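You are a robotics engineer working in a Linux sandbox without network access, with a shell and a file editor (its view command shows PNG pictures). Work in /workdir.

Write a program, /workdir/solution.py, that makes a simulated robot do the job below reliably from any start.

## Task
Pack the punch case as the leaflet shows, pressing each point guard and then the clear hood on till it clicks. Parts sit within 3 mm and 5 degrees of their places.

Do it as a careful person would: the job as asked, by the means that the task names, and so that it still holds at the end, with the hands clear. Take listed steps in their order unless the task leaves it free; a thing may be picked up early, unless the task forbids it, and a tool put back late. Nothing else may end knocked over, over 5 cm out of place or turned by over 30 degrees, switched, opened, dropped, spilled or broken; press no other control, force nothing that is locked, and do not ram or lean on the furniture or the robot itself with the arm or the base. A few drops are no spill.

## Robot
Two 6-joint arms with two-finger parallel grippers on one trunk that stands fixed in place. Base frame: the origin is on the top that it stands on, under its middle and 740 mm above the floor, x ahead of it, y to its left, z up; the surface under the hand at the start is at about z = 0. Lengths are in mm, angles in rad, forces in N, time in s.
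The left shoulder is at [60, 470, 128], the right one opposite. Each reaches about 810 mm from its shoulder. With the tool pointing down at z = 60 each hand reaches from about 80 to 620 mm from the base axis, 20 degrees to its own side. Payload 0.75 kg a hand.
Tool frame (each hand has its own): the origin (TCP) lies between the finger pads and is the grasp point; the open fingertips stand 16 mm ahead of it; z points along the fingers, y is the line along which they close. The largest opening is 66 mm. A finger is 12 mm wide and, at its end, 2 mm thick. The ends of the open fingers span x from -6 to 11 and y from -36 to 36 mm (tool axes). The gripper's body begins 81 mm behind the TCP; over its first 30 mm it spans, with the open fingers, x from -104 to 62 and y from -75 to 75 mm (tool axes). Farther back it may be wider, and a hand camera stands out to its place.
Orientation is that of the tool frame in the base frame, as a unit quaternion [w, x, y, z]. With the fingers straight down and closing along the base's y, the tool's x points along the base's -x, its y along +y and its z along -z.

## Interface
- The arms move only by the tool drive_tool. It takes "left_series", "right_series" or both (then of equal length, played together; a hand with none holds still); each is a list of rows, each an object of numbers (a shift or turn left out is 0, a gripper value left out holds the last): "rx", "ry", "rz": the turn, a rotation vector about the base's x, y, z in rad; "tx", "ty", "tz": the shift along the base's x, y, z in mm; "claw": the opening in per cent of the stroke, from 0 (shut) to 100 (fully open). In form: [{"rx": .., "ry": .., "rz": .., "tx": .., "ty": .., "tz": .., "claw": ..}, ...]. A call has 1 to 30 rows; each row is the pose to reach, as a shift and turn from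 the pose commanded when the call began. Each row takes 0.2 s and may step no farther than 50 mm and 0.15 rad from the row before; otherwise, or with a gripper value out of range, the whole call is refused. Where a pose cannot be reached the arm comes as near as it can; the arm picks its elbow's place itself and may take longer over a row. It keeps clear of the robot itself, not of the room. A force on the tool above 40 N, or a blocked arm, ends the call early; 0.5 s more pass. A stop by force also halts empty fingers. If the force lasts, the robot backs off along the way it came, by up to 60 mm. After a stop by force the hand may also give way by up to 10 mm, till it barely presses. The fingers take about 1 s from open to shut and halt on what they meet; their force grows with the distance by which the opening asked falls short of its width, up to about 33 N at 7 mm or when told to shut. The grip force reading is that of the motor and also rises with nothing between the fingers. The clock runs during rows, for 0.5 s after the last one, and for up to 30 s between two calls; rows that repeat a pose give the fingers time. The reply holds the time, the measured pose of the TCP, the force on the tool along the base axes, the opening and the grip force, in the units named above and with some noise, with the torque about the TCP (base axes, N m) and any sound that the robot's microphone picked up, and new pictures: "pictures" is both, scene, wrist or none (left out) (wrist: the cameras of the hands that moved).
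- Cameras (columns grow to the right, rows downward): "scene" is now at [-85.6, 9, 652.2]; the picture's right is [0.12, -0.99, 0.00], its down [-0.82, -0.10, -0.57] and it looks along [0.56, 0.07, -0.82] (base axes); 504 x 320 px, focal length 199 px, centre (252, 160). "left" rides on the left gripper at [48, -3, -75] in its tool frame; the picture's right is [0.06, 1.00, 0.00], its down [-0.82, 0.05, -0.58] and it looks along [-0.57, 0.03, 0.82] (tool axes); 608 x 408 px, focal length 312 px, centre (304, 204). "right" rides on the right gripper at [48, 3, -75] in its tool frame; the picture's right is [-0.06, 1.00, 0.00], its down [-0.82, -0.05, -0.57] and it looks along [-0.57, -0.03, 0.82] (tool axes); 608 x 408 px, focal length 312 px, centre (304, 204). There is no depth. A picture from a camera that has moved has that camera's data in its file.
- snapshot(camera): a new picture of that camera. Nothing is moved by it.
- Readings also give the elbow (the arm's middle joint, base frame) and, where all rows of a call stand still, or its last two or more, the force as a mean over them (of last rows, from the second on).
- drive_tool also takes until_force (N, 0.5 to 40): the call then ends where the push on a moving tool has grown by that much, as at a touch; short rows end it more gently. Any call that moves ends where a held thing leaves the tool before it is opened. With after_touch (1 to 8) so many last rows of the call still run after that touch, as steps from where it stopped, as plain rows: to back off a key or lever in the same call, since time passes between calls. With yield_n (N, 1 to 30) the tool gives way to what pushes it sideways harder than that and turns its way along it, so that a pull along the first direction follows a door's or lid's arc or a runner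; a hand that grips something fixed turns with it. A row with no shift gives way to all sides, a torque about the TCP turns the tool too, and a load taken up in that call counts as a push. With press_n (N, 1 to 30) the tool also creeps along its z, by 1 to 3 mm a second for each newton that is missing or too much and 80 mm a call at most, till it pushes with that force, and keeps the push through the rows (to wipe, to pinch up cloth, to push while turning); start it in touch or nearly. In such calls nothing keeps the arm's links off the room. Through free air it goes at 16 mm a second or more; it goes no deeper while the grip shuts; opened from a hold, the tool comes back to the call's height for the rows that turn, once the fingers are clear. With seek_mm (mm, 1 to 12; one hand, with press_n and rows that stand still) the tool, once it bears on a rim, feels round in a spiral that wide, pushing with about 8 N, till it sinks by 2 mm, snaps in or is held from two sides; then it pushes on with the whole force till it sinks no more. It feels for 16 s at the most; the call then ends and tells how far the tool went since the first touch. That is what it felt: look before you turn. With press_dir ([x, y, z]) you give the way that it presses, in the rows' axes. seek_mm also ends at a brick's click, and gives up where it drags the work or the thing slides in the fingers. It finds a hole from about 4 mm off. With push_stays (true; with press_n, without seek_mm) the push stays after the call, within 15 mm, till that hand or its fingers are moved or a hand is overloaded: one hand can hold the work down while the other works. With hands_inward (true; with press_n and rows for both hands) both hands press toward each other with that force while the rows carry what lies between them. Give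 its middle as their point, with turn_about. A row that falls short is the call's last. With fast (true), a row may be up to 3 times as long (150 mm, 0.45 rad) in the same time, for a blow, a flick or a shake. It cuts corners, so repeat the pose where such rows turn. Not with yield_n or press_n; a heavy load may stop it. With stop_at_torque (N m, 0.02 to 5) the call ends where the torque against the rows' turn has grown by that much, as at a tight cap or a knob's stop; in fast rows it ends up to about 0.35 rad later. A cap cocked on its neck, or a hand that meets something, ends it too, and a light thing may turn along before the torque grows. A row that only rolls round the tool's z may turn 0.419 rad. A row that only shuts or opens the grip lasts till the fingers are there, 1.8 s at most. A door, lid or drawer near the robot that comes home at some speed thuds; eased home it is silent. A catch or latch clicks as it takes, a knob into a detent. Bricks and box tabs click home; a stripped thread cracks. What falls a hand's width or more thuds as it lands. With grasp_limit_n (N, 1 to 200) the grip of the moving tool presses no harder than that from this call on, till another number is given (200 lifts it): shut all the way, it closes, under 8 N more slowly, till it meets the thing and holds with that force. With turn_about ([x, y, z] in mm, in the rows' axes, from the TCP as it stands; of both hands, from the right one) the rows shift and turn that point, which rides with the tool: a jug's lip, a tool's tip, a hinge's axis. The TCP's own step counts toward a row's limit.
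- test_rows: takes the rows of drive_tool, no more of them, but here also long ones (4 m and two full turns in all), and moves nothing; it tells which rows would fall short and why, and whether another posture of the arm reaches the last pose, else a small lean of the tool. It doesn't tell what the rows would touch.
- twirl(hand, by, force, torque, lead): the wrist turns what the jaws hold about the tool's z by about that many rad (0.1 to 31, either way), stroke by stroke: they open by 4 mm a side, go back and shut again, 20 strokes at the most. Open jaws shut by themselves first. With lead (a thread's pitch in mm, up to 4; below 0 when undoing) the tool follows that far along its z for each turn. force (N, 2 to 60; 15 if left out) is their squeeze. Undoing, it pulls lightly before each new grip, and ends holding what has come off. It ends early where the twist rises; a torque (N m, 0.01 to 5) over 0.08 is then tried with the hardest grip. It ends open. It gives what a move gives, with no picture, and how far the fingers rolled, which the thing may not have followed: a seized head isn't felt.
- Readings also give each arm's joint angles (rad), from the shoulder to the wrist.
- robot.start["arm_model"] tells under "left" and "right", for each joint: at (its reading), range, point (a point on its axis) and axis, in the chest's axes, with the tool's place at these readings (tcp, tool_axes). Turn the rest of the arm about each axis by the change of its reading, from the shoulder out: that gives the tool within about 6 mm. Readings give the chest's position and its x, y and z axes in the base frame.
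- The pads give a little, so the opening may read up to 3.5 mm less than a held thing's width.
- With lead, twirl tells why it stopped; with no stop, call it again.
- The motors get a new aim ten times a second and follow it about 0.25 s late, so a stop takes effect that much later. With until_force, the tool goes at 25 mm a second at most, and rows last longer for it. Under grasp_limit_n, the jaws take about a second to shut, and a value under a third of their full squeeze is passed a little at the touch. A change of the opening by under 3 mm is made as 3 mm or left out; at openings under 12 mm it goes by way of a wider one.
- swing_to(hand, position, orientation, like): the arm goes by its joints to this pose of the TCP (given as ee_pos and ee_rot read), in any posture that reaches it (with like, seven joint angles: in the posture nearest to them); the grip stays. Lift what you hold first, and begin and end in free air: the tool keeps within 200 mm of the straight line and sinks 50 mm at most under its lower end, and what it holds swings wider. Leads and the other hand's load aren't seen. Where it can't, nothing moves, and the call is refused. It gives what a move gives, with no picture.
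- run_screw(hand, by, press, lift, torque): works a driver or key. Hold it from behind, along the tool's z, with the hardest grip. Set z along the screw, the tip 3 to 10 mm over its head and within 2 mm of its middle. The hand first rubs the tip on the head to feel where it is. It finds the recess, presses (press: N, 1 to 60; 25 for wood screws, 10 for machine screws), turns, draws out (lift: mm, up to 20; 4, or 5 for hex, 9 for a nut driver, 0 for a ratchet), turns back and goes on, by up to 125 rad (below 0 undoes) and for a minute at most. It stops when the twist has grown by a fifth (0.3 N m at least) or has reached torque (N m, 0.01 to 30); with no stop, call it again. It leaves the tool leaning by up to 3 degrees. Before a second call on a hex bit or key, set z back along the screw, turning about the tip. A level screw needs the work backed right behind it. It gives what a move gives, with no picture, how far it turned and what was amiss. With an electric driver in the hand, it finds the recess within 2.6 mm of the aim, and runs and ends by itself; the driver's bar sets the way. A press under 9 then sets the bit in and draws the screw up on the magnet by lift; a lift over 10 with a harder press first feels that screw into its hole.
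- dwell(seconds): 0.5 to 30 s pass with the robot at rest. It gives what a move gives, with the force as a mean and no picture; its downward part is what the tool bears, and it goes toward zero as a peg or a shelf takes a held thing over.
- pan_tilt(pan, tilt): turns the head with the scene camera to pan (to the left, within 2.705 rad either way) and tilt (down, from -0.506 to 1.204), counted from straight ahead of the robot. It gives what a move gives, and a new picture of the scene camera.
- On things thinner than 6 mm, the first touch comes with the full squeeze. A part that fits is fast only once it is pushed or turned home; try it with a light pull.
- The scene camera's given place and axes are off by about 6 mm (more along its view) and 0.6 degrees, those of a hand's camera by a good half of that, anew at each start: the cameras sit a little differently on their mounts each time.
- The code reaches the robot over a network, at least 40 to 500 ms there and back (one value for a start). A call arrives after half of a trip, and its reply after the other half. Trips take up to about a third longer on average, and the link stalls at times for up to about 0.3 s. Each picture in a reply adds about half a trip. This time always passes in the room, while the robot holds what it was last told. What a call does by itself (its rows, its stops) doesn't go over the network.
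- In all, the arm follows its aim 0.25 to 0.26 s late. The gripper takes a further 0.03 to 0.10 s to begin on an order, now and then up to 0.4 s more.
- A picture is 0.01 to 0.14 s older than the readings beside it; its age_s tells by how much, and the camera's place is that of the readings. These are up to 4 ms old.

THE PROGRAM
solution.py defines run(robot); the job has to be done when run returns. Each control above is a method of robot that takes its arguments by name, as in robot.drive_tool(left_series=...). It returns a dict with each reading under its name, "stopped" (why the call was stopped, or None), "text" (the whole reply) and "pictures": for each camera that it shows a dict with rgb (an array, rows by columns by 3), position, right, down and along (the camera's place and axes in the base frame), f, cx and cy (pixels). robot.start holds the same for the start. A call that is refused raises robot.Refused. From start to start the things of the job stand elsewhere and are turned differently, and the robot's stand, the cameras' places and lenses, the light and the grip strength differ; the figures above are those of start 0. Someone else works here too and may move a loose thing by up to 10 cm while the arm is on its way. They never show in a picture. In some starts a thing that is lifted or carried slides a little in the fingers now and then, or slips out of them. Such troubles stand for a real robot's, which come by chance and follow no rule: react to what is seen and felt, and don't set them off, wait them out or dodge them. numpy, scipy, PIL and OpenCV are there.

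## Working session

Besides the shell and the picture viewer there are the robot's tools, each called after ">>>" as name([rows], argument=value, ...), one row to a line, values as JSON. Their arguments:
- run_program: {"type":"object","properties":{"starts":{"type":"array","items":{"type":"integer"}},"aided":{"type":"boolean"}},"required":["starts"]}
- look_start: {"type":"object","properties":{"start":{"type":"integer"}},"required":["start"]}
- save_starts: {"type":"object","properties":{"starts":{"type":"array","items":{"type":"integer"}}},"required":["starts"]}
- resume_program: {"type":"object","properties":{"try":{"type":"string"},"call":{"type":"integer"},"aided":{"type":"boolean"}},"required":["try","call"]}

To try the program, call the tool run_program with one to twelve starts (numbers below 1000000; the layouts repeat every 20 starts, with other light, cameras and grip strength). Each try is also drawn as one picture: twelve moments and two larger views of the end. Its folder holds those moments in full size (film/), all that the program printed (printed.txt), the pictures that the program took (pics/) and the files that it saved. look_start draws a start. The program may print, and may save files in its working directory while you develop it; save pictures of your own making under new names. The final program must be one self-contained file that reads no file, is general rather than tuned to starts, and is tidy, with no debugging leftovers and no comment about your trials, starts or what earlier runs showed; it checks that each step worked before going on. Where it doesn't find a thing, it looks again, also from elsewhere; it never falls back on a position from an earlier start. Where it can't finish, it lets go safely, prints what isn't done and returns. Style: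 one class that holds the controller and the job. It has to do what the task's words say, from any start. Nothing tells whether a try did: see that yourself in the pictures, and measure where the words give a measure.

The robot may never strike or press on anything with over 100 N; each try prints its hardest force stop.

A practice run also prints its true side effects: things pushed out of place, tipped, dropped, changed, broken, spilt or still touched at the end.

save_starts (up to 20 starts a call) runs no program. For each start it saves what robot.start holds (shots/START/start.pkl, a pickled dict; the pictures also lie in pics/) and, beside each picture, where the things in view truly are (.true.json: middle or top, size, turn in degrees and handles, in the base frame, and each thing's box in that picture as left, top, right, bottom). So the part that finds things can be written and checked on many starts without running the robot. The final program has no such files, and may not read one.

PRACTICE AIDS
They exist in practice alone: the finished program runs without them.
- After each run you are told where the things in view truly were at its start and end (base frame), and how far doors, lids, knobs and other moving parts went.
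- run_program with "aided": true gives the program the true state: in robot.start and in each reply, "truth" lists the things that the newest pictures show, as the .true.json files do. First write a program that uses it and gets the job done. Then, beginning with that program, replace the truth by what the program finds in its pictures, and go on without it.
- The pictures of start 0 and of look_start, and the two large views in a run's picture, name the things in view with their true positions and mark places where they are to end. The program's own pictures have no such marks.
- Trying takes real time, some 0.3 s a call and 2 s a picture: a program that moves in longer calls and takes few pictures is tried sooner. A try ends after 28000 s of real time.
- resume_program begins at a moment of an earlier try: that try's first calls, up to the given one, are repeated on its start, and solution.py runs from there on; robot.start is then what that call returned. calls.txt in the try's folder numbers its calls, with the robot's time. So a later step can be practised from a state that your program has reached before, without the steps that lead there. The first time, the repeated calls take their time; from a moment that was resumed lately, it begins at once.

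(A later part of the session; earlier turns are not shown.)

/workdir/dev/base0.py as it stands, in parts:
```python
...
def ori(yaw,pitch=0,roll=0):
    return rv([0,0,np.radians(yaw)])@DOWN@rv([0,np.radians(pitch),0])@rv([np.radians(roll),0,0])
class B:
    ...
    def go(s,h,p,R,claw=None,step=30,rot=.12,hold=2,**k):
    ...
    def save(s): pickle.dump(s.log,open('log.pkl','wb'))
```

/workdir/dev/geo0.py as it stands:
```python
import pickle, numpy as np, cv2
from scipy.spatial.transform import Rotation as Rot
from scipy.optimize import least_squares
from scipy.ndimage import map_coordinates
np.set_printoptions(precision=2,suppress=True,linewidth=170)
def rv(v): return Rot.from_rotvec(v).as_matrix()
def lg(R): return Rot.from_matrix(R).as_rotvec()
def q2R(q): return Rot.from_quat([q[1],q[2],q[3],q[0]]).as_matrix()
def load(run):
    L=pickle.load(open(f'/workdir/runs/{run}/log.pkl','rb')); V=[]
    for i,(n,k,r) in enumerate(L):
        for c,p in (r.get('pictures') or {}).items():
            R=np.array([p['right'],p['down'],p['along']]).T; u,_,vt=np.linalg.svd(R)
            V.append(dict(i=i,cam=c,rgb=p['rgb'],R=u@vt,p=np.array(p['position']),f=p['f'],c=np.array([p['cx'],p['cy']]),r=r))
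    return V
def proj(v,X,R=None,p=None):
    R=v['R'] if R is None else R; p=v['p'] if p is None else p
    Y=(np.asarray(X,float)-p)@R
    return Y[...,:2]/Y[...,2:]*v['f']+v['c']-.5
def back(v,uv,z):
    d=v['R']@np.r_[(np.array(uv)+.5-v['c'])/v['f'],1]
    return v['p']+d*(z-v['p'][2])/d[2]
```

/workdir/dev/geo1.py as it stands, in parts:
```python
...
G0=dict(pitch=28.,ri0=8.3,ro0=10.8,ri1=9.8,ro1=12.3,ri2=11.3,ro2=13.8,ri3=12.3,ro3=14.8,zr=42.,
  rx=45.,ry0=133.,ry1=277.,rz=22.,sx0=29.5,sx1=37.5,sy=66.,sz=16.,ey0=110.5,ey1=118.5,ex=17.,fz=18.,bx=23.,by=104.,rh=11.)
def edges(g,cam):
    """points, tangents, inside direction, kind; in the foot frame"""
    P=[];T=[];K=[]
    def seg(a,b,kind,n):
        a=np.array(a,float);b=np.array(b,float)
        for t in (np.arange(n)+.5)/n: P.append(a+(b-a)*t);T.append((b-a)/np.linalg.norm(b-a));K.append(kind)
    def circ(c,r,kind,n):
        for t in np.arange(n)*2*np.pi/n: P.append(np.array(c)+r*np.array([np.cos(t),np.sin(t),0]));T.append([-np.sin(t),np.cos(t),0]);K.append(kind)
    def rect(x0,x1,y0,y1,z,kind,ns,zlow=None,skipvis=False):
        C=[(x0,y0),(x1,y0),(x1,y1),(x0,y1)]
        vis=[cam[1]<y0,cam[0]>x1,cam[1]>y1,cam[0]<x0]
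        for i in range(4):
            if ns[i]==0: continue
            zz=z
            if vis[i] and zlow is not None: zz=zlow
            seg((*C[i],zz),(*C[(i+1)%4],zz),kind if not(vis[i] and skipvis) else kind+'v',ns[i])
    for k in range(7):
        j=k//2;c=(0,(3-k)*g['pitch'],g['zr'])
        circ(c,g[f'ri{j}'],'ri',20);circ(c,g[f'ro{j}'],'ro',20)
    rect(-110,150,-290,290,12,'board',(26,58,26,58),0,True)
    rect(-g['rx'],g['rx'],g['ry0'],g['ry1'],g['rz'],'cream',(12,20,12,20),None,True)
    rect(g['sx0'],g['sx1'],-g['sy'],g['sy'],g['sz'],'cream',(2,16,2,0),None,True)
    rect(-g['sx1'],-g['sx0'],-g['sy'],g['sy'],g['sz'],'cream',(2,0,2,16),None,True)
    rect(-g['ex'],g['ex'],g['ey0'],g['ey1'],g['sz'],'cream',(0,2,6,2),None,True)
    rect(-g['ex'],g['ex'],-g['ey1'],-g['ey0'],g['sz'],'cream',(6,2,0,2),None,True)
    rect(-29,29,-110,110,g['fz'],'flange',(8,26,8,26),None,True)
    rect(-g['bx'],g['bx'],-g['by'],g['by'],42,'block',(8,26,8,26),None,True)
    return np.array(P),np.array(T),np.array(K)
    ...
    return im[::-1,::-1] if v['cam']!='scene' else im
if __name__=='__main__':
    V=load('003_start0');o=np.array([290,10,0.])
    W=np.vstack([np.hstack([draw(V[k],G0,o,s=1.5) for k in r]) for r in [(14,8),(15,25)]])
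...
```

View /workdir/v/a.png

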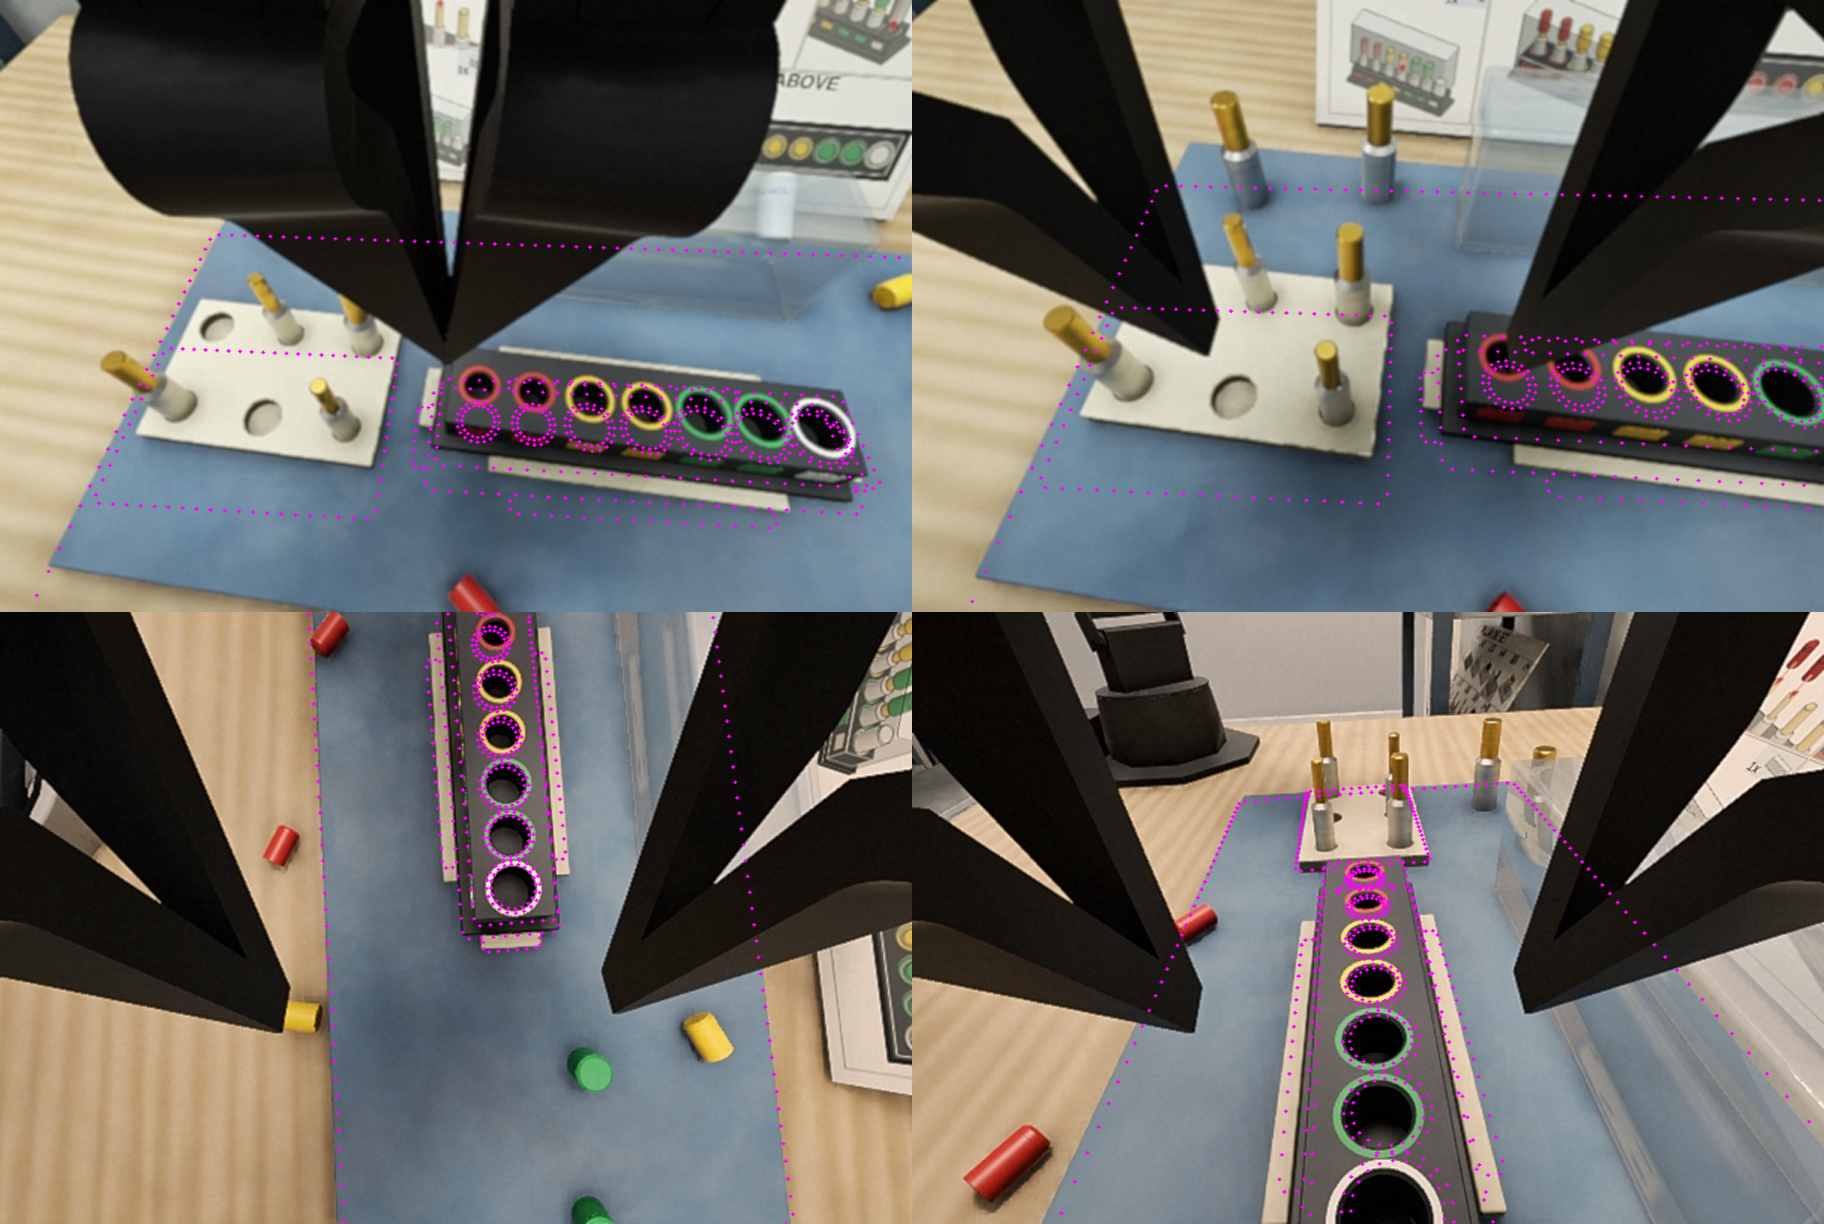

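```bash
cd /workdir/dev; cat > geo2.py <<'E'
from geo1 import *
def feats(rgb):
    I=rgb.astype(np.float32)/255; s=I.sum(2)+.15
    return dict(lum=I.mean(2),blue=(I[...,2]-I[...,0])/s*2.0,red=I[...,0],mx=I.max(2))
FK={'ri':('mx',-1),'ro':('mx',1),'board':('blue',1),'boardv':('blue',1),'cream':('red',1),'creamv':('red',1),'flange':('lum',-1),'block':('lum',1),'blockv':('lum',1),'flangev':('lum',1)}
def fingers(rgb):
    d=cv2.GaussianBlur(rgb.max(2),(0,0),1.5)<45
    n,l=cv2.connectedComponents(cv2.morphologyEx(d.astype(np.uint8),cv2.MORPH_OPEN,np.ones((9,9))))
    ids=set(l[-1,:])-{0}
    return cv2.dilate(np.isin(l,list(ids)).astype(np.uint8),np.ones((9,9)))>0
def prep(v):
    v['F']=feats(v['rgb']); v['mask']=fingers(v['rgb']) if v['cam']!='scene' else np.zeros(v['rgb'].shape[:2],bool)
def pts(v,g,o,R,p,kinds):
    P,T,K=edges(g,p-o);P=P+o
    ok=(((P-p)@R)[:,2]>20)&np.isin(K,kinds)
    idx=np.nonzero(ok)[0]
    u=proj(v,P[idx],R,p);t=proj(v,P[idx]+T[idx]*.1,R,p)-u;t/=np.linalg.norm(t,axis=1)[:,None]
    n=np.c_[t[:,1],-t[:,0]]
    return idx,P[idx],u,n,K[idx]
def coarse(v,g,o):
    best=(-1,);H,W=v['mask'].shape
    Gr={}
    for f in('mx','blue','red'):
        b=cv2.GaussianBlur(v['F'][f],(0,0),3 if f!='mx' else 1.5)
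        Gr[f]=np.stack([cv2.Sobel(b,-1,1,0),cv2.Sobel(b,-1,0,1)],-1)*~v['mask'][...,None]
    idx,P,u,n,K=pts(v,g,o,v['R'],v['p'],['ro','board','boardv','cream'])
    keep=(u[:,0]>-40)&(u[:,0]<W+40)&(u[:,1]>-40)&(u[:,1]<H+40);P=P[keep];n=n[keep];K=K[keep]
    A=np.array([(a,b,c) for a in np.arange(-6,6.1,.5) for b in np.arange(-6,6.1,.5) for c in np.arange(-4,4.1,1)])
    Rs=v['R']@rv(np.radians(A))
    Y=np.einsum('nj,ajk->ank',P-v['p'],Rs);U=np.round(Y[...,:2]/Y[...,2:]*v['f']+v['c']-.5).astype(int)
    ins=(U[...,0]>=0)&(U[...,0]<W)&(U[...,1]>=0)&(U[...,1]<H);U=U*ins[...,None]
    S=np.zeros(len(A))
    for k in set(K):
        m=K==k;f,sg=FK[k];r=(Gr[f][U[:,m,1],U[:,m,0]]*n[m]).sum(-1)*sg*ins[:,m]
        S+=np.clip(r,-.25,.25).sum(1)
    return Rs[S.argmax()]
def search(v,u,n,K,L):
    t=np.arange(-L-1,L+1.01,.5);X=u[:,None]+n[:,None]*t[None,:,None];H,W=v['mask'].shape
    d=np.zeros(len(u));w=np.zeros(len(u))
    ins=(X.min(1)>1).all(1)&(X[...,0].max(1)<W-2)&(X[...,1].max(1)<H-2)
    for k in set(K):
        m=(K==k)&ins;f,sg=FK[k]
        if not m.any():continue
        pr=map_coordinates(cv2.GaussianBlur(v['F'][f],(0,0),.7),[X[m,:,1],X[m,:,0]],order=1)
        gr=(pr[:,2:]-pr[:,:-2])*sg;j=gr[:,1:-1].argmax(1)+1;a=np.arange(len(j))
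        y0,y1,y2=gr[a,j-1],gr[a,j],gr[a,j+1];ok=(y1>=y0)&(y1>=y2)&(y1>.02)
        d[m]=t[1:-1][j]+.5*np.clip(.5*(y0-y2)/np.minimum(y0-2*y1+y2,-1e-9),-.5,.5)
        w[m]=ok&~v['mask'][X[m,:,1].astype(int),X[m,:,0].astype(int)].any(1)
    return d,w>0
def fine(v,g,o,R,p,Ls=(10,8,6,4,3,2,2)):
    for L in Ls:
        idx,P,u,n,K=pts(v,g,o,R,p,['ro','board','cream']+(['boardv'] if L>3 else [])+(['ri'] if L<5 else []))
        d,ok=search(v,u,n,K,L);P=P[ok];n=n[ok];tg=u[ok]+n*d[ok,None]
        f=lambda x:np.r_[((proj(v,P,R@rv(x[:3]/300),p+x[3:])-tg)*n).sum(1),(p+x[3:]-v['p'])/30]
        s=least_squares(f,np.zeros(6),loss='cauchy',f_scale=L/4);R=R@rv(s.x[:3]/300);p=p+s.x[3:]
    return R,p,ok.sum(),np.median(abs(s.fun))
if __name__=='__main__':
    o=np.array([290,10,0.]);VV=[]
    for run in['003_start0','003_start2']:
        for v in load(run):
            if v['cam']=='scene':continue
            prep(v);R=coarse(v,G0,o);v['Rt'],v['pt'],n,e=fine(v,G0,o,R,v['p']);v['n']=n;v['run']=run
            print(run,v['i'],v['cam'],n,round(e,2),np.degrees(lg(v['Rt']@v['R'].T)),v['pt']-v['p'])
            VV.append(v)
    pickle.dump(VV,open('/workdir/v/VV.pkl','wb'))
E
python3 geo2.py
```

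```text
003_start0 0 right 93 0.26 [-2.95 -0.15  1.02] [ 1.75 10.31 -4.68]
003_start0 0 left 302 0.46 [0.56 2.84 4.26] [ -7.85 -14.03   4.47]
003_start0 2 left 351 0.54 [0.31 3.14 4.4 ] [ -6.51 -10.4    3.48]
003_start0 3 left 247 0.38 [-0.88  2.03  5.15] [-7.15 -4.27 -7.44]
003_start0 4 left 241 0.45 [-1.58  2.67  4.66] [-9.07  5.99 -6.03]
003_start0 5 left 297 0.51 [-1.29  2.66  4.8 ] [-6.8   7.59 -4.37]
003_start0 6 left 205 0.36 [-1.15  1.92  4.58] [-9.93  3.37 -2.53]
003_start0 7 left 170 0.44 [0.2  3.02 5.48] [-6.57 -9.51  3.76]
003_start0 8 left 118 0.35 [-0.4   3.38  5.82] [-7.02 -9.77  1.4 ]
003_start0 9 left 349 0.55 [-2.    3.7   4.95] [-9.15  6.33  0.57]
003_start0 10 left 74 0.12 [-1.63  3.54  5.13] [-3.73 -1.41 -3.  ]
003_start0 11 left 186 0.54 [0.4  2.05 5.35] [  0.39 -11.53  -8.4 ]
003_start0 12 left 352 0.51 [0.65 3.8  4.76] [-3.04 -9.72  3.58]
003_start0 13 right 225 0.33 [-0.77  0.88  1.28] [  5.25 -26.13  -2.29]
003_start0 14 left 107 0.41 [0.   3.77 4.37] [ 9.76 -9.82  1.92]
003_start0 15 right 293 0.34 [-2.13  0.21  0.77] [ 2.22 10.16 -6.21]
003_start0 16 left 215 0.52 [0.26 3.72 4.5 ] [  2.58 -11.64   2.55]
003_start0 17 right 301 0.39 [-2.08  0.38  0.84] [ 3.05  9.75 -5.73]
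003_start0 19 right 254 0.37 [-2.55 -0.17  0.92] [ 2.55  5.74 -4.52]
003_start0 20 right 54 0.12 [-1.31  0.38  0.97] [ 4.3  -1.96  1.33]
003_start0 21 right 285 0.45 [-0.6  -1.99  1.14] [ 1.86  2.42 -8.43]
003_start0 22 right 338 0.45 [-0.41  1.59  1.42] [ 8.81  5.67 -6.1 ]
003_start0 23 right 50 0.2 [-0.34 -0.4   1.41] [-0.12 -1.27  0.79]
003_start0 24 right 20 0.06 [-0.72  0.28  1.25] [ 1.43 -1.23  1.9 ]
003_start0 25 right 87 0.26 [-1.05  0.17  1.12] [ 1.29 -1.88 -0.48]
003_start0 26 right 21 0.68 [-3.58 -8.33 -2.44] [-42.2   -6.48  12.6 ]
003_start0 27 right 55 0.11 [-1.41 -0.05  0.73] [ 1.18 -2.18  3.01]
003_start2 0 right 50 0.12 [-0.1   0.3  -0.51] [2.65 6.46 1.04]
003_start2 0 left 136 0.26 [ 6.22 -2.21  1.03] [ -5.75 -17.1   -2.06]
003_start2 2 left 266 0.35 [ 5.66 -2.55  0.95] [ -5.25 -13.18  -3.51]
003_start2 3 left 70 0.14 [ 2.18 -1.54  0.34] [-0.28  0.5   6.71]
003_start2 4 left 208 0.42 [ 2.98 -1.51 -0.36] [-2.27  6.63  0.11]
003_start2 5 left 302 0.36 [ 3.23 -2.35 -1.  ] [-2.69  4.08 -4.53]
003_start2 6 left 185 0.23 [ 2.82 -3.42 -0.47] [-5.35  2.72 -3.51]
003_start2 7 left 181 0.34 [ 5.3  -2.11  0.53] [ -2.08 -10.31  -0.51]
003_start2 8 left 83 0.25 [ 2.6  -1.65 -0.49] [0.81 1.12 2.04]
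003_start2 9 left 382 0.49 [ 3.82 -0.48 -0.6 ] [-3.32  4.4   1.39]
003_start2 10 left 51 0.13 [ 1.72 -3.31  0.79] [-0.36 -0.55 -0.88]
003_start2 11 left 137 0.33 [ 3.02 -3.29  1.26] [  2.96 -11.43   1.39]
003_start2 12 left 332 0.32 [ 4.6  -4.04  0.94] [-6.93 -9.5  -8.32]
003_start2 13 right 293 0.41 [-1.28  0.62 -0.22] [ 2.98 10.04 -4.74]
003_start2 14 left 102 0.25 [ 5.01 -1.7   0.47] [  9.26 -13.55  -2.28]
003_start2 15 right 297 0.42 [-1.3   0.78 -0.16] [ 3.78 10.03 -4.33]
003_start2 16 left 174 0.33 [ 5.07 -1.98  0.69] [  3.91 -13.35  -4.15]
003_start2 17 right 296 0.43 [-1.32  0.79 -0.18] [ 3.64 10.14 -4.33]
003_start2 19 right 144 0.28 [-1.58 -0.5  -0.96] [-1.26 12.15 -4.16]
003_start2 20 right 52 0.09 [ 0.39  0.16 -0.17] [-0.43  0.34 -0.73]
003_start2 21 right 232 0.53 [ 0.64 -0.14 -0.69] [-0.26  0.14 -2.43]
003_start2 22 right 347 0.5 [ 0.43  1.82 -0.92] [ 4.05  4.68 -6.28]
003_start2 23 right 55 0.22 [ 0.1   0.14 -1.16] [ 0.5   2.17 -0.04]
003_start2 24 right 24 0.12 [ 0.75  0.02 -0.67] [ 0.69 -0.61  0.78]
003_start2 25 right 43 0.11 [ 0.12 -0.1  -0.71] [-3.45  0.03 -1.93]
003_start2 26 right 67 0.77 [ 7.17 -2.67  1.58] [  1.33 -17.93 -21.3 ]
003_start2 27 right 51 0.09 [ 0.12  0.37 -0.18] [-0.45  0.82 -1.02]
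```

```bash
cd /workdir; cat > dev/kin.py <<'E'
SIGN={'left':-1.,'right':1.}
LO=np.array([-3.05,-1.81,.035,-3.05,-1.83,-3.05]);HI=np.array([3.05,1.22,3.1,3.05,2.199,3.05])
def Rz(a):c,s=np.cos(a),np.sin(a);return np.array([[c,-s,0],[s,c,0],[0,0,1]])
def Ry(a):c,s=np.cos(a),np.sin(a);return np.array([[c,0,s],[0,1,0],[-s,0,c]])
def fk(h,q):
    s=SIGN[h];S=np.array([60,-470*s,128.]);R1=Rz(s*q[0]);R2=R1@Ry(q[1]);E=S+R2@[59.55,0,300];R3=R2@Ry(q[2]);W=E+300*R3[:,2]
    R4=R3@Rz(s*q[3]);R5=R4@Ry(q[4]);R=R5@Rz(s*q[5])
    return W+199.8*R[:,2],R,np.array([S,S,E,W,W,W]),np.array([[0,0,s],R1[:,1],R1[:,1],s*R3[:,2],R4[:,1],s*R[:,2]])
def ik(h,p,R):
    s=SIGN[h];w=p-199.8*R[:,2]-[60,-470*s,128.];L=np.hypot(59.55,300);o=np.arctan2(59.55,300)
    q1=np.arctan2(w[1],w[0]);r=np.hypot(w[0],w[1]);D=np.linalg.norm(w)
    c=(D*D-L*L-9e4)/(600*L)
    if abs(c)>1:return None
    e=np.arccos(c);q2=np.arctan2(r,w[2])-np.arctan2(300*np.sin(e),L+300*c)-o;q3=e+o
    M=(Rz(q1)@Ry(q2+q3)).T@R
    return np.array([s*q1,q2,q3,s*np.arctan2(M[1,2],M[0,2]),np.arccos(np.clip(M[2,2],-1,1)),s*np.arctan2(M[2,1],-M[2,0])])
def jq(r,h):return np.delete(np.array(r[h+'_joint angles']),2)
E
cat > dev/e2.py <<'E'
def run(robot):
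    b=B(robot); rng=np.random.default_rng(int(robot.start['left_ee_pos'][0]*10))
    F=np.array([t['centre'] for t in robot.start['truth'] if t['name']=='case foot'][0]);F[2]=0
    def ok(h,p,R):
        q=ik(h,p,R)
        if q is None or (q<LO+.1).any() or (q>HI-.1).any() or q[2]<.5 or q[4]<.4:return False
        P=p+np.array([[x,y,z] for x in(-104,62) for y in(-75,75) for z in(-81,-130)]+[[0,36,16],[0,-36,16],[0,0,-220]])@R.T
        return P[:,2].min()>112 and P[:,0].max()<F[0]+175 and P[:,0].min()>70
    def path(h,a,c):
        w=lg(c[1]@a[1].T);qs=None
        for f in np.linspace(0,1,12)[1:]:
            p=a[0]+(c[0]-a[0])*f;R=rv(w*f)@a[1]
            if not ok(h,p,R):return False
            q=ik(h,p,R)
            if qs is not None and abs(q-qs).max()>.6:return False
            qs=q
        return True
    try:
        park={'left':[150,420,280],'right':[150,-420,280]}
        b.go('right',park['right'],ori(0))
        for h in('left','right'):
            sg=SIGN[h]; b.go(h,[F[0]-30,-120*sg,220],ori(30*sg))
            n=0
            for it in range(20000):
                R=ori(sg*rng.uniform(-60,150),rng.uniform(-35,50),rng.uniform(-20,20))
                tg=F+[rng.uniform(-40,30),-sg*rng.uniform(-60,170),25]
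                p=tg-R@np.array([-.57,0,.82])*rng.uniform(170,330)-R@[48,0,-75]
                if np.linalg.norm(lg(R@b.cmd[h][1].T))>1.3 or not path(h,b.cmd[h],(p,R)):continue
                b.go(h,p,R,pictures='wrist',claw=100,hold=3);n+=1
                if n>=32:break
            b.go(h,[F[0]-30,-120*sg,240],b.cmd[h][1]);b.go(h,[F[0]-30,-200*sg,240],ori(45*sg));b.go(h,park[h],ori(0))
    finally: b.save(); print('\n'*3000)
E
cat dev/base0.py dev/kin.py dev/e2.py > solution.py
```

```text
(no output)
```

>>> run_program(starts=[5,14,19], aided=true)

```text
start 5: the program ran to its end; ended at 207 s after 73 calls; force stops 0; side effects: none; picture: runs/004_start5/film.png
truly, at the start (base frame, mm): small order punch middle [264.0, 167.0, 48.0], turned -90.0 degrees; small order punch middle [316.0, 215.0, 48.0], turned -90.0 degrees; medium order punch middle [264.0, 263.0, 48.0], turned -90.0 degrees; medium order punch middle [316.0, 167.0, 48.0], turned -90.0 degrees; large order punch middle [264.0, 215.0, 48.0], turned -90.0 degrees; large order punch middle [272.0, 345.0, 10.0], turned 178.0 degrees; silica gel canister middle [463.0, -195.0, 20.0], turned 23.0 degrees; yellow point guard middle [154.0, -39.0, 8.0], turned -37.0 degrees; yellow point guard middle [323.0, -184.0, 20.0], turned 164.0 degrees; green point guard middle [337.0, -298.0, 10.0], turned 174.0 degrees; green point guard middle [280.0, -212.0, 24.0], turned -17.0 degrees; clear case hood middle [412.0, 34.0, 38.0], turned 94.0 degrees; case foot middle [290.0, 10.0, 27.0], turned -90.0 degrees; punch case board middle [310.0, 10.0, 11.0], turned -90.0 degrees; punch case leaflet middle [575.0, 10.0, 133.0], turned -90.0 degrees
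truly, at the end (base frame, mm): small order punch middle [264.0, 167.0, 48.0], turned -90.0 degrees; small order punch middle [316.0, 215.0, 48.0], turned -90.0 degrees; medium order punch middle [264.0, 263.0, 48.0], turned -90.0 degrees; medium order punch middle [316.0, 167.0, 48.0], turned -90.0 degrees; large order punch middle [264.0, 215.0, 48.0], turned -90.0 degrees; large order punch middle [272.0, 345.0, 10.0], turned 178.0 degrees; silica gel canister middle [463.0, -195.0, 20.0], turned 23.0 degrees; red point guard middle [229.0, -104.0, 19.0], turned 65.0 degrees; yellow point guard middle [154.0, -39.0, 8.0], turned -37.0 degrees; yellow point guard middle [323.0, -184.0, 20.0], turned 164.0 degrees; green point guard middle [337.0, -298.0, 10.0], turned 174.0 degrees; green point guard middle [280.0, -212.0, 24.0], turned -17.0 degrees; clear case hood middle [412.0, 34.0, 38.0], turned 94.0 degrees; cloth middle [226.0, -670.0, 21.0], its own corners [[136.0, -755.0, 10.0], [136.0, -649.0, 7.0], [304.0, -665.0, 1.0], [238.0, -773.0, 6.0]], 23% lying open

start 14: the program ran to its end; ended at 230 s after 73 calls; force stops 0; side effects: none; picture: runs/004_start14/film.png
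truly, at the start (base frame, mm): small order punch middle [264.0, 167.0, 48.0], turned -90.0 degrees; small order punch middle [316.0, 215.0, 48.0], turned -90.0 degrees; medium order punch middle [264.0, 263.0, 48.0], turned -90.0 degrees; medium order punch middle [316.0, 167.0, 48.0], turned -90.0 degrees; large order punch middle [382.0, 164.0, 47.0], turned -118.0 degrees; large order punch middle [365.0, 342.0, 10.0], turned 2.0 degrees; silica gel canister middle [281.0, -136.0, 36.0], turned 113.0 degrees; red point guard middle [153.0, -253.0, 7.0], turned -179.0 degrees; red point guard middle [216.0, -48.0, 19.0], turned -164.0 degrees; yellow point guard middle [193.0, -93.0, 20.0], turned -140.0 degrees; yellow point guard middle [433.0, -195.0, 20.0], turned 134.0 degrees; green point guard middle [249.0, -248.0, 24.0], turned 89.0 degrees; green point guard middle [328.0, -184.0, 24.0], turned -118.0 degrees; clear case hood middle [395.0, -46.0, 38.0], turned -99.0 degrees; case foot middle [290.0, 10.0, 27.0], turned -90.0 degrees; punch case board middle [310.0, 10.0, 11.0], turned -90.0 degrees
truly, at the end (base frame, mm): small order punch middle [264.0, 167.0, 48.0], turned -90.0 degrees; small order punch middle [316.0, 215.0, 48.0], turned -90.0 degrees; medium order punch middle [264.0, 263.0, 48.0], turned -90.0 degrees; medium order punch middle [316.0, 167.0, 48.0], turned -90.0 degrees; large order punch middle [382.0, 164.0, 47.0], turned -118.0 degrees; large order punch middle [365.0, 342.0, 10.0], turned 2.0 degrees; silica gel canister middle [281.0, -136.0, 36.0], turned 113.0 degrees; red point guard middle [153.0, -253.0, 7.0], turned -179.0 degrees; red point guard middle [216.0, -48.0, 19.0], turned -164.0 degrees; yellow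 point guard middle [193.0, -93.0, 20.0], turned -140.0 degrees; yellow point guard middle [433.0, -195.0, 20.0], turned 134.0 degrees; green point guard middle [249.0, -248.0, 24.0], turned 89.0 degrees; green point guard middle [328.0, -184.0, 24.0], turned -118.0 degrees; clear case hood middle [395.0, -46.0, 38.0], turned -99.0 degrees; cloth middle [226.0, -670.0, 21.0], its own corners [[136.0, -755.0, 10.0], [136.0, -649.0, 7.0], [304.0, -665.0, 1.0], [238.0, -773.0, 6.0]], 23% lying open

start 19: the program ran to its end; ended at 199 s after 73 calls; force stops 0; side effects: none; picture: runs/004_start19/film.png
truly, at the start (base frame, mm): small order punch middle [314.0, 117.0, 48.0], turned -90.0 degrees; small order punch middle [366.0, 165.0, 48.0], turned -90.0 degrees; medium order punch middle [314.0, 213.0, 48.0], turned -90.0 degrees; medium order punch middle [366.0, 117.0, 48.0], turned -90.0 degrees; large order punch middle [465.0, 172.0, 47.0], turned -42.0 degrees; large order punch middle [417.0, 239.0, 47.0], turned 129.0 degrees; silica gel canister middle [429.0, -164.0, 36.0], turned 131.0 degrees; red point guard middle [269.0, 113.0, 19.0], turned 60.0 degrees; red point guard middle [285.0, -45.0, 19.0], turned 30.0 degrees; yellow point guard middle [197.0, -309.0, 8.0], turned 15.0 degrees; yellow point guard middle [394.0, -105.0, 20.0], turned 37.0 degrees; green point guard middle [479.0, -283.0, 24.0], turned -48.0 degrees; green point guard middle [384.0, -178.0, 24.0], turned -5.0 degrees; clear case hood middle [476.0, 2.0, 38.0], turned -91.0 degrees; case foot middle [340.0, -40.0, 27.0], turned -90.0 degrees; punch case board middle [360.0, -40.0, 11.0], turned -90.0 degrees
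truly, at the end (base frame, mm): small order punch middle [314.0, 117.0, 48.0], turned -90.0 degrees; small order punch middle [366.0, 165.0, 48.0], turned -90.0 degrees; medium order punch middle [314.0, 213.0, 48.0], turned -90.0 degrees; medium order punch middle [366.0, 117.0, 48.0], turned -90.0 degrees; large order punch middle [465.0, 172.0, 47.0], turned -42.0 degrees; large order punch middle [417.0, 239.0, 47.0], turned 129.0 degrees; silica gel canister middle [429.0, -164.0, 36.0], turned 131.0 degrees; red point guard middle [269.0, 113.0, 19.0], turned 60.0 degrees; red point guard middle [285.0, -45.0, 19.0], turned 30.0 degrees; yellow point guard middle [197.0, -309.0, 8.0], turned 15.0 degrees; yellow point guard middle [394.0, -105.0, 20.0], turned 37.0 degrees; green point guard middle [479.0, -283.0, 24.0], turned -48.0 degrees; green point guard middle [384.0, -178.0, 24.0], turned -5.0 degrees; clear case hood middle [476.0, 2.0, 38.0], turned -91.0 degrees; cloth middle [276.0, -720.0, 21.0], its own corners [[186.0, -805.0, 10.0], [186.0, -699.0, 7.0], [354.0, -715.0, 1.0], [288.0, -823.0, 6.0]], 23% lying open
```

```bash
cd /workdir/dev; cat > geo3.py <<'E'
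from geo2 import *
import sys
O={'004_start5':(290,10,0),'004_start14':(290,10,0),'004_start19':(340,-40,0)}
VV=[]
for run,o in O.items():
    o=np.array(o,float)
    for v in load(run):
        if v['cam']=='scene' or v['i']==0:continue
        prep(v);R=coarse(v,G0,o);v['Rt'],v['pt'],n,e=fine(v,G0,o,R,v['p']);v['n']=n;v['run']=run;v['o']=o;v['e']=e
        del v['F'];VV.append(v)
    print(run,[(int(v['n']),round(float(v['e']),1)) for v in VV if v['run']==run])
pickle.dump(VV,open('/workdir/v/VV.pkl','wb'))
E
time python3 geo3.py
cat > geo4.py <<'E'
from geo2 import *
from scipy.sparse import lil_matrix
VV=[v for v in pickle.load(open('/workdir/v/VV.pkl','rb')) if v['n']>270][::2]
print(len(VV))
g=dict(G0);names=[k for k in g if k not in('zr','rh')]
ex=np.zeros(2)
def pj(v,P,R,p,e):
    Y=(P-p)@R;x=Y[:,:2]/Y[:,2:];return x*(1+e[0]/100+e[1]/100*(x*x).sum(1,keepdims=True))*v['f']+v['c']-.5
kinds=['ro','ri','board','cream','flange','block','creamv','blockv']
for it,L in enumerate([4,3,2,2,1.5]):
    obs=[]
    for v in VV:
        prep(v);idx,P,u,n,K=pts(v,g,v['o'],v['Rt'],v['pt'],kinds);u=pj(v,P,v['Rt'],v['pt'],ex);d,ok=search(v,u,n,K,L);del v['F']
        obs.append((idx[ok],n[ok],u[ok]+n[ok]*d[ok,None],K[ok]))
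    lin=[]
    for v,ob in zip(VV,obs):
        P0=edges(g,v['pt']-v['o'])[0][ob[0]];D=[]
        for k in names:
            g2=dict(g);g2[k]+=1e-3;D.append((edges(g2,v['pt']-v['o'])[0][ob[0]]-P0)*1e3)
        lin.append((P0+v['o'],np.array(D)))
    m=len(names)+2;X=np.zeros((len(VV),6));y=np.zeros(m)
    def res(i,x,y):
        v=VV[i];P=lin[i][0]+np.tensordot(y[:-2],lin[i][1],1)
        return ((pj(v,P,v['Rt']@rv(x[:3]/300),v['pt']+x[3:],ex+y[-2:])-obs[i][2])*obs[i][1]).sum(1)
    for gn in range(5):
        A=np.eye(m)*1e-3;bb=np.zeros(m);S=[]
        for i in range(len(VV)):
            r=res(i,X[i],y);w=1/(1+(r/(.2*L))**2)
            Jx=np.array([(res(i,X[i]+e*1e-3,y)-r)*1e3 for e in np.eye(6)]).T;Jy=np.array([(res(i,X[i],y+e*1e-3)-r)*1e3 for e in np.eye(m)]).T
            Hi=np.linalg.inv(Jx.T*w@Jx);C=Jx.T*w@Jy;gx=Jx.T*w@r
            A+=Jy.T*w@Jy-C.T@Hi@C;bb+=Jy.T*w@r-C.T@Hi@gx;S.append((Hi,C,gx))
        dy=-np.linalg.solve(A,bb);y+=dy
        for i,(Hi,C,gx) in enumerate(S):X[i]-=Hi@(gx+C@dy)
    r=np.concatenate([res(i,X[i],y) for i in range(len(VV))]);K=np.concatenate([o[3] for o in obs])
    for k,d in zip(names,y):g[k]+=d
    ex+=y[-2:]
    for v,x in zip(VV,X):v['Rt']=v['Rt']@rv(x[:3]/300);v['pt']=v['pt']+x[3:]
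print({k:round(float(x),2) for k,x in g.items()},ex)
print({k:(int((K==k).sum()),np.median(r[K==k]).round(2),np.median(abs(r[K==k])).round(2)) for k in kinds})
E
time python3 geo4.py
```

```text
004_start5 [(141, 0.3), (304, 0.3), (321, 0.4), (144, 0.2), (290, 0.4), (262, 0.4), (274, 0.3), (319, 0.3), (352, 0.4), (386, 0.5), (279, 0.5), (206, 0.4), (223, 0.3), (259, 0.3), (300, 0.3), (343, 0.3), (327, 0.3), (322, 0.4), (264, 0.4), (345, 0.3), (360, 0.3), (346, 0.4), (395, 0.5), (327, 0.4), (372, 0.5), (303, 0.5), (211, 0.4), (263, 0.3), (294, 0.3), (295, 0.4), (367, 0.4), (351, 0.4), (354, 0.4), (404, 0.4), (323, 0.3), (361, 0.5), (390, 0.5), (380, 0.4), (177, 0.3), (379, 0.4), (254, 0.4), (370, 0.5), (371, 0.4), (364, 0.4), (345, 0.4), (370, 0.4), (202, 0.2), (431, 0.5), (97, 0.2), (335, 0.3), (386, 0.4), (366, 0.4), (388, 0.4), (427, 0.4), (424, 0.4), (351, 0.4), (262, 0.3), (264, 0.4), (181, 0.4), (331, 0.3), (350, 0.4), (372, 0.5), (288, 0.3), (238, 0.4)]
004_start14 [(328, 0.5), (342, 0.6), (323, 0.5), (324, 0.6), (405, 0.5), (266, 0.5), (330, 0.8), (329, 0.6), (336, 0.6), (316, 0.6), (283, 0.4), (223, 0.5), (351, 0.5), (339, 0.5), (352, 0.6), (417, 0.6), (327, 0.6), (208, 0.4), (352, 0.8), (97, 0.2), (214, 0.6), (362, 0.6), (379, 0.5), (212, 0.7), (380, 0.6), (347, 0.6), (255, 0.6), (348, 0.6), (366, 0.6), (247, 0.5), (291, 0.5), (250, 0.5), (228, 0.7), (124, 0.3), (274, 0.3), (219, 0.3), (258, 0.3), (304, 0.4), (230, 0.2), (233, 0.4), (249, 0.4), (264, 0.3), (282, 0.3), (292, 0.3), (368, 0.6), (246, 0.3), (232, 0.3), (348, 0.3), (258, 0.3), (316, 0.4), (194, 0.4), (89, 0.3), (198, 0.7), (340, 0.3), (292, 0.3), (166, 0.7), (425, 0.4), (310, 0.3), (312, 0.3), (282, 0.3), (377, 0.3), (116, 0.3), (365, 0.3), (334, 0.3)]
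004_start19 [(315, 0.3), (317, 0.5), (353, 0.3), (164, 0.4), (381, 0.3), (179, 0.3), (220, 0.2), (341, 0.4), (325, 0.3), (280, 0.2), (333, 0.3), (256, 0.3), (338, 0.3), (351, 0.4), (364, 0.4), (292, 0.5), (358, 0.4), (257, 0.3), (213, 1.0), (452, 0.4), (161, 0.5), (248, 0.3), (204, 0.3), (310, 0.4), (238, 0.3), (87, 0.2), (191, 0.2), (263, 0.5), (275, 0.4), (203, 0.3), (330, 0.5), (343, 0.3), (159, 0.3), (285, 0.5), (311, 0.4), (277, 0.4), (338, 0.5), (173, 0.3), (227, 0.5), (255, 0.4), (185, 0.4), (242, 0.5), (192, 0.5), (190, 0.6), (246, 0.5), (311, 0.5), (219, 0.4), (247, 0.5), (82, 0.2), (197, 0.5), (141, 0.4), (274, 0.5), (358, 0.5), (318, 0.6), (245, 0.4), (262, 0.6), (152, 0.3), (304, 0.5), (231, 0.5), (230, 0.5), (275, 0.5), (178, 0.4), (338, 0.5), (250, 0.4)]
58
{'pitch': 29.11, 'ri0': 8.1, 'ro0': 11.1, 'ri1': 9.65, 'ro1': 12.62, 'ri2': 11.33, 'ro2': 13.98, 'ri3': 12.25, 'ro3': 15.12, 'zr': 42.0, 'rx': 44.35, 'ry0': 139.23, 'ry1': 271.71, 'rz': 21.71, 'sx0': 32.06, 'sx1': 37.7, 'sy': 67.84, 'sz': 16.53, 'ey0': 126.33, 'ey1': 118.94, 'ex': 18.02, 'fz': 20.29, 'bx': 21.48, 'by': 102.96, 'rh': 11.0} [-1.02 -0.06]
{'ro': (7465, np.float64(0.04), np.float64(0.16)), 'ri': (7614, np.float64(-0.08), np.float64(0.28)), 'board': (3268, np.float64(-0.03), np.float64(0.14)), 'cream': (2423, np.float64(0.01), np.float64(0.15)), 'flange': (1645, np.float64(0.12), np.float64(0.37)), 'block': (1153, np.float64(-0.14), np.float64(0.26)), 'creamv': (1432, np.float64(0.01), np.float64(0.13)), 'blockv': (1219, np.float64(0.28), np.float64(0.38))}
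real	1m21.497s
user	1m16.327s
sys	0m4.362s

real	0m49.488s
user	0m49.053s
sys	0m0.390s
```

```bash
cd /workdir/dev; python3 - <<'E'
import re
s=open('geo1.py').read()
s=re.sub(r"G0=dict\(.*?rh=11\.\)","""G0=dict(pitch=29.,ri0=8.2,ro0=11.0,ri1=9.7,ro1=12.5,ri2=11.2,ro2=14.,ri3=12.2,ro3=15.,zr=42.,
  rx=44.,ry0=139.,ry1=271.,rz=22.,sx0=30.,sx1=37.6,sy=67.,sz=16.,ey0=111.,ey1=118.6,ex=17.5,fz=19.,bx=21.5,by=102.5,rh=11.)""",s,flags=re.S)
open('geo1.py','w').write(s)
s=open('geo4.py').read()
s=s.replace("VV=[v for v in pickle.load(open('/workdir/v/VV.pkl','rb')) if v['n']>270][::2]","import sys\nVV=[v for v in pickle.load(open('/workdir/v/VV.pkl','rb')) if v['n']>240 and v['run']==sys.argv[1] and v['cam']==sys.argv[2]]")
s=s.replace("ex=np.zeros(2)","ex=np.zeros(4)").replace("*v['f']+v['c']-.5","*v['f']+v['c']-.5+e[2:]").replace("len(names)+2","len(names)+4").replace("y[:-2]","y[:-4]").replace("y[-2:]","y[-4:]")
s=s.replace("print({k:(int","0 and print({k:(int").replace("enumerate([4,3,2,2,1.5])","enumerate([4,3,2,2])")
open('geo4.py','w').write(s)
E
export OMP_NUM_THREADS=1; for r in 5 14 19; do python3 geo4.py 004_start$r left > /tmp/l$r & python3 geo4.py 004_start$r right > /tmp/r$r; wait; cat /tmp/l$r /tmp/r$r | tr -d "'"; done
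```

```text
27
{pitch: 29.09, ri0: 8.31, ro0: 11.01, ri1: 9.83, ro1: 12.53, ri2: 11.42, ro2: 13.93, ri3: 12.24, ro3: 15.08, zr: 42.0, rx: 44.28, ry0: 139.38, ry1: 271.84, rz: 21.56, sx0: 0.62, sx1: 37.69, sy: 67.57, sz: 16.5, ey0: 137.2, ey1: 118.91, ex: 18.87, fz: 21.02, bx: 21.57, by: 102.61, rh: 11.0} [-1.71 -0.04 -0.43 -1.7 ]
27
{pitch: 29.05, ri0: 7.74, ro0: 11.3, ri1: 9.53, ro1: 12.65, ri2: 11.27, ro2: 13.94, ri3: 12.25, ro3: 15.08, zr: 42.0, rx: 44.44, ry0: 138.62, ry1: 272.43, rz: 21.81, sx0: 55.3, sx1: 37.64, sy: 61.32, sz: 16.57, ey0: 128.8, ey1: 118.76, ex: 17.09, fz: 21.15, bx: 21.42, by: 102.77, rh: 11.0} [-1.8  -0.27  0.62 -0.94]
27
{pitch: 29.09, ri0: 7.93, ro0: 11.19, ri1: 9.32, ro1: 12.8, ri2: 10.71, ro2: 14.26, ri3: 11.46, ro3: 15.55, zr: 42.0, rx: 44.34, ry0: 139.18, ry1: 271.67, rz: 22.07, sx0: 4.05, sx1: 37.78, sy: 67.96, sz: 16.71, ey0: 114.88, ey1: 119.05, ex: 17.85, fz: 19.59, bx: 21.58, by: 102.95, rh: 11.0} [-1.75 -0.34  0.25 -2.35]
21
{pitch: 29.11, ri0: 8.35, ro0: 10.99, ri1: 9.85, ro1: 12.51, ri2: 11.48, ro2: 13.91, ri3: 12.41, ro3: 15.01, zr: 42.0, rx: 44.29, ry0: 139.38, ry1: 272.11, rz: 21.5, sx0: -2.86, sx1: 37.59, sy: 67.02, sz: 16.58, ey0: 100.61, ey1: 118.81, ex: 17.66, fz: 20.45, bx: 21.38, by: 102.74, rh: 11.0} [-1.36 -0.05 -0.65 -1.5 ]
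22
{pitch: 29.05, ri0: 8.3, ro0: 10.97, ri1: 9.84, ro1: 12.5, ri2: 11.41, ro2: 13.93, ri3: 12.25, ro3: 15.05, zr: 42.0, rx: 44.19, ry0: 139.22, ry1: 271.63, rz: 21.57, sx0: 26.67, sx1: 37.58, sy: 69.18, sz: 16.54, ey0: 113.43, ey1: 118.69, ex: 17.64, fz: 20.11, bx: 21.56, by: 102.68, rh: 11.0} [-1.66 -0.18  0.17 -2.17]
18
{pitch: 29.08, ri0: 7.98, ro0: 11.13, ri1: 9.55, ro1: 12.63, ri2: 11.14, ro2: 14.03, ri3: 12.07, ro3: 15.19, zr: 42.0, rx: 44.46, ry0: 138.93, ry1: 272.32, rz: 21.67, sx0: 5.84, sx1: 37.75, sy: 68.23, sz: 16.5, ey0: 121.04, ey1: 118.88, ex: 17.59, fz: 19.45, bx: 21.66, by: 102.55, rh: 11.0} [-1.17 -0.13  0.11 -0.71]
```

```bash
cd /workdir/dev; python3 - <<'E'
s=open('geo1.py').read()
s=s.replace("rh=11.)","rh=11.,bo=0.,bz=12.,bc=20.)").replace("rect(-110,150,-290,290,12,","rect(g['bc']-130-g['bo'],g['bc']+130+g['bo'],-290-g['bo'],290+g['bo'],g['bz'],")
s=s.replace("(2,16,2,0)","(0,16,0,0)").replace("(2,0,2,16)","(0,0,0,16)").replace("(0,2,6,2)","(0,0,6,0)").replace("(6,2,0,2)","(6,0,0,0)")
open('geo1.py','w').write(s)
s=open('geo4.py').read()
s=s.replace("ex=np.zeros(4)","ex=np.zeros(5)").replace("*v['f']+v['c']-.5+e[2:]","*v['f']*[1,1+e[4]/100]+v['c']-.5+e[2:4]").replace("len(names)+4","len(names)+5").replace("y[:-4]","y[:-5]").replace("y[-4:]","y[-5:]")
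s=s.replace("not in('zr','rh')","not in('zr','rh','pitch','sx0','ey0','sy','ex')").replace("for k,x in g.items()}","for k,x in g.items() if k in names and k[:2] not in ('ri','ro')}")
open('geo4.py','w').write(s)
E
export OMP_NUM_THREADS=1; for r in 5 14 19; do python3 geo4.py 004_start$r left > /tmp/l$r & python3 geo4.py 004_start$r right > /tmp/r$r; wait; cat /tmp/l$r /tmp/r$r | tr -d "'"; done
```

```text
27
{rx: 44.13, ry0: 138.93, ry1: 271.15, rz: 21.28, sx1: 37.53, sz: 16.36, ey1: 118.48, fz: 20.3, bx: 21.51, by: 102.3, bo: -0.18, bz: 10.82, bc: 20.1} [-0.1   0.04 -0.    0.05 -0.04]
27
{rx: 44.14, ry0: 138.31, ry1: 271.23, rz: 21.68, sx1: 37.47, sz: 16.49, ey1: 118.37, fz: 20.23, bx: 21.35, by: 102.59, bo: -0.38, bz: 11.13, bc: 20.06} [ 0.16  0.01  0.22  0.99 -0.03]
27
{rx: 44.19, ry0: 138.7, ry1: 271.13, rz: 21.64, sx1: 37.61, sz: 16.51, ey1: 118.55, fz: 18.74, bx: 21.49, by: 102.64, bo: -0.26, bz: 10.81, bc: 19.99} [-0.14 -0.11  0.37 -0.39  0.02]
21
{rx: 44.08, ry0: 138.86, ry1: 271.23, rz: 21.38, sx1: 37.4, sz: 16.59, ey1: 118.31, fz: 19.59, bx: 21.29, by: 102.39, bo: -0.45, bz: 11.43, bc: 20.02} [-0.26 -0.08 -0.04 -0.52  0.08]
22
{rx: 44.08, ry0: 138.96, ry1: 271.15, rz: 21.37, sx1: 37.48, sz: 16.47, ey1: 118.45, fz: 19.68, bx: 21.51, by: 102.55, bo: -0.15, bz: 10.99, bc: 19.97} [-0.46  0.01  0.28 -0.59 -0.  ]
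18
{rx: 44.25, ry0: 138.55, ry1: 271.18, rz: 21.42, sx1: 37.6, sz: 16.38, ey1: 118.46, fz: 18.78, bx: 21.58, by: 102.26, bo: -0.27, bz: 10.76, bc: 20.01} [ 0.01 -0.    0.5   0.67  0.02]
```

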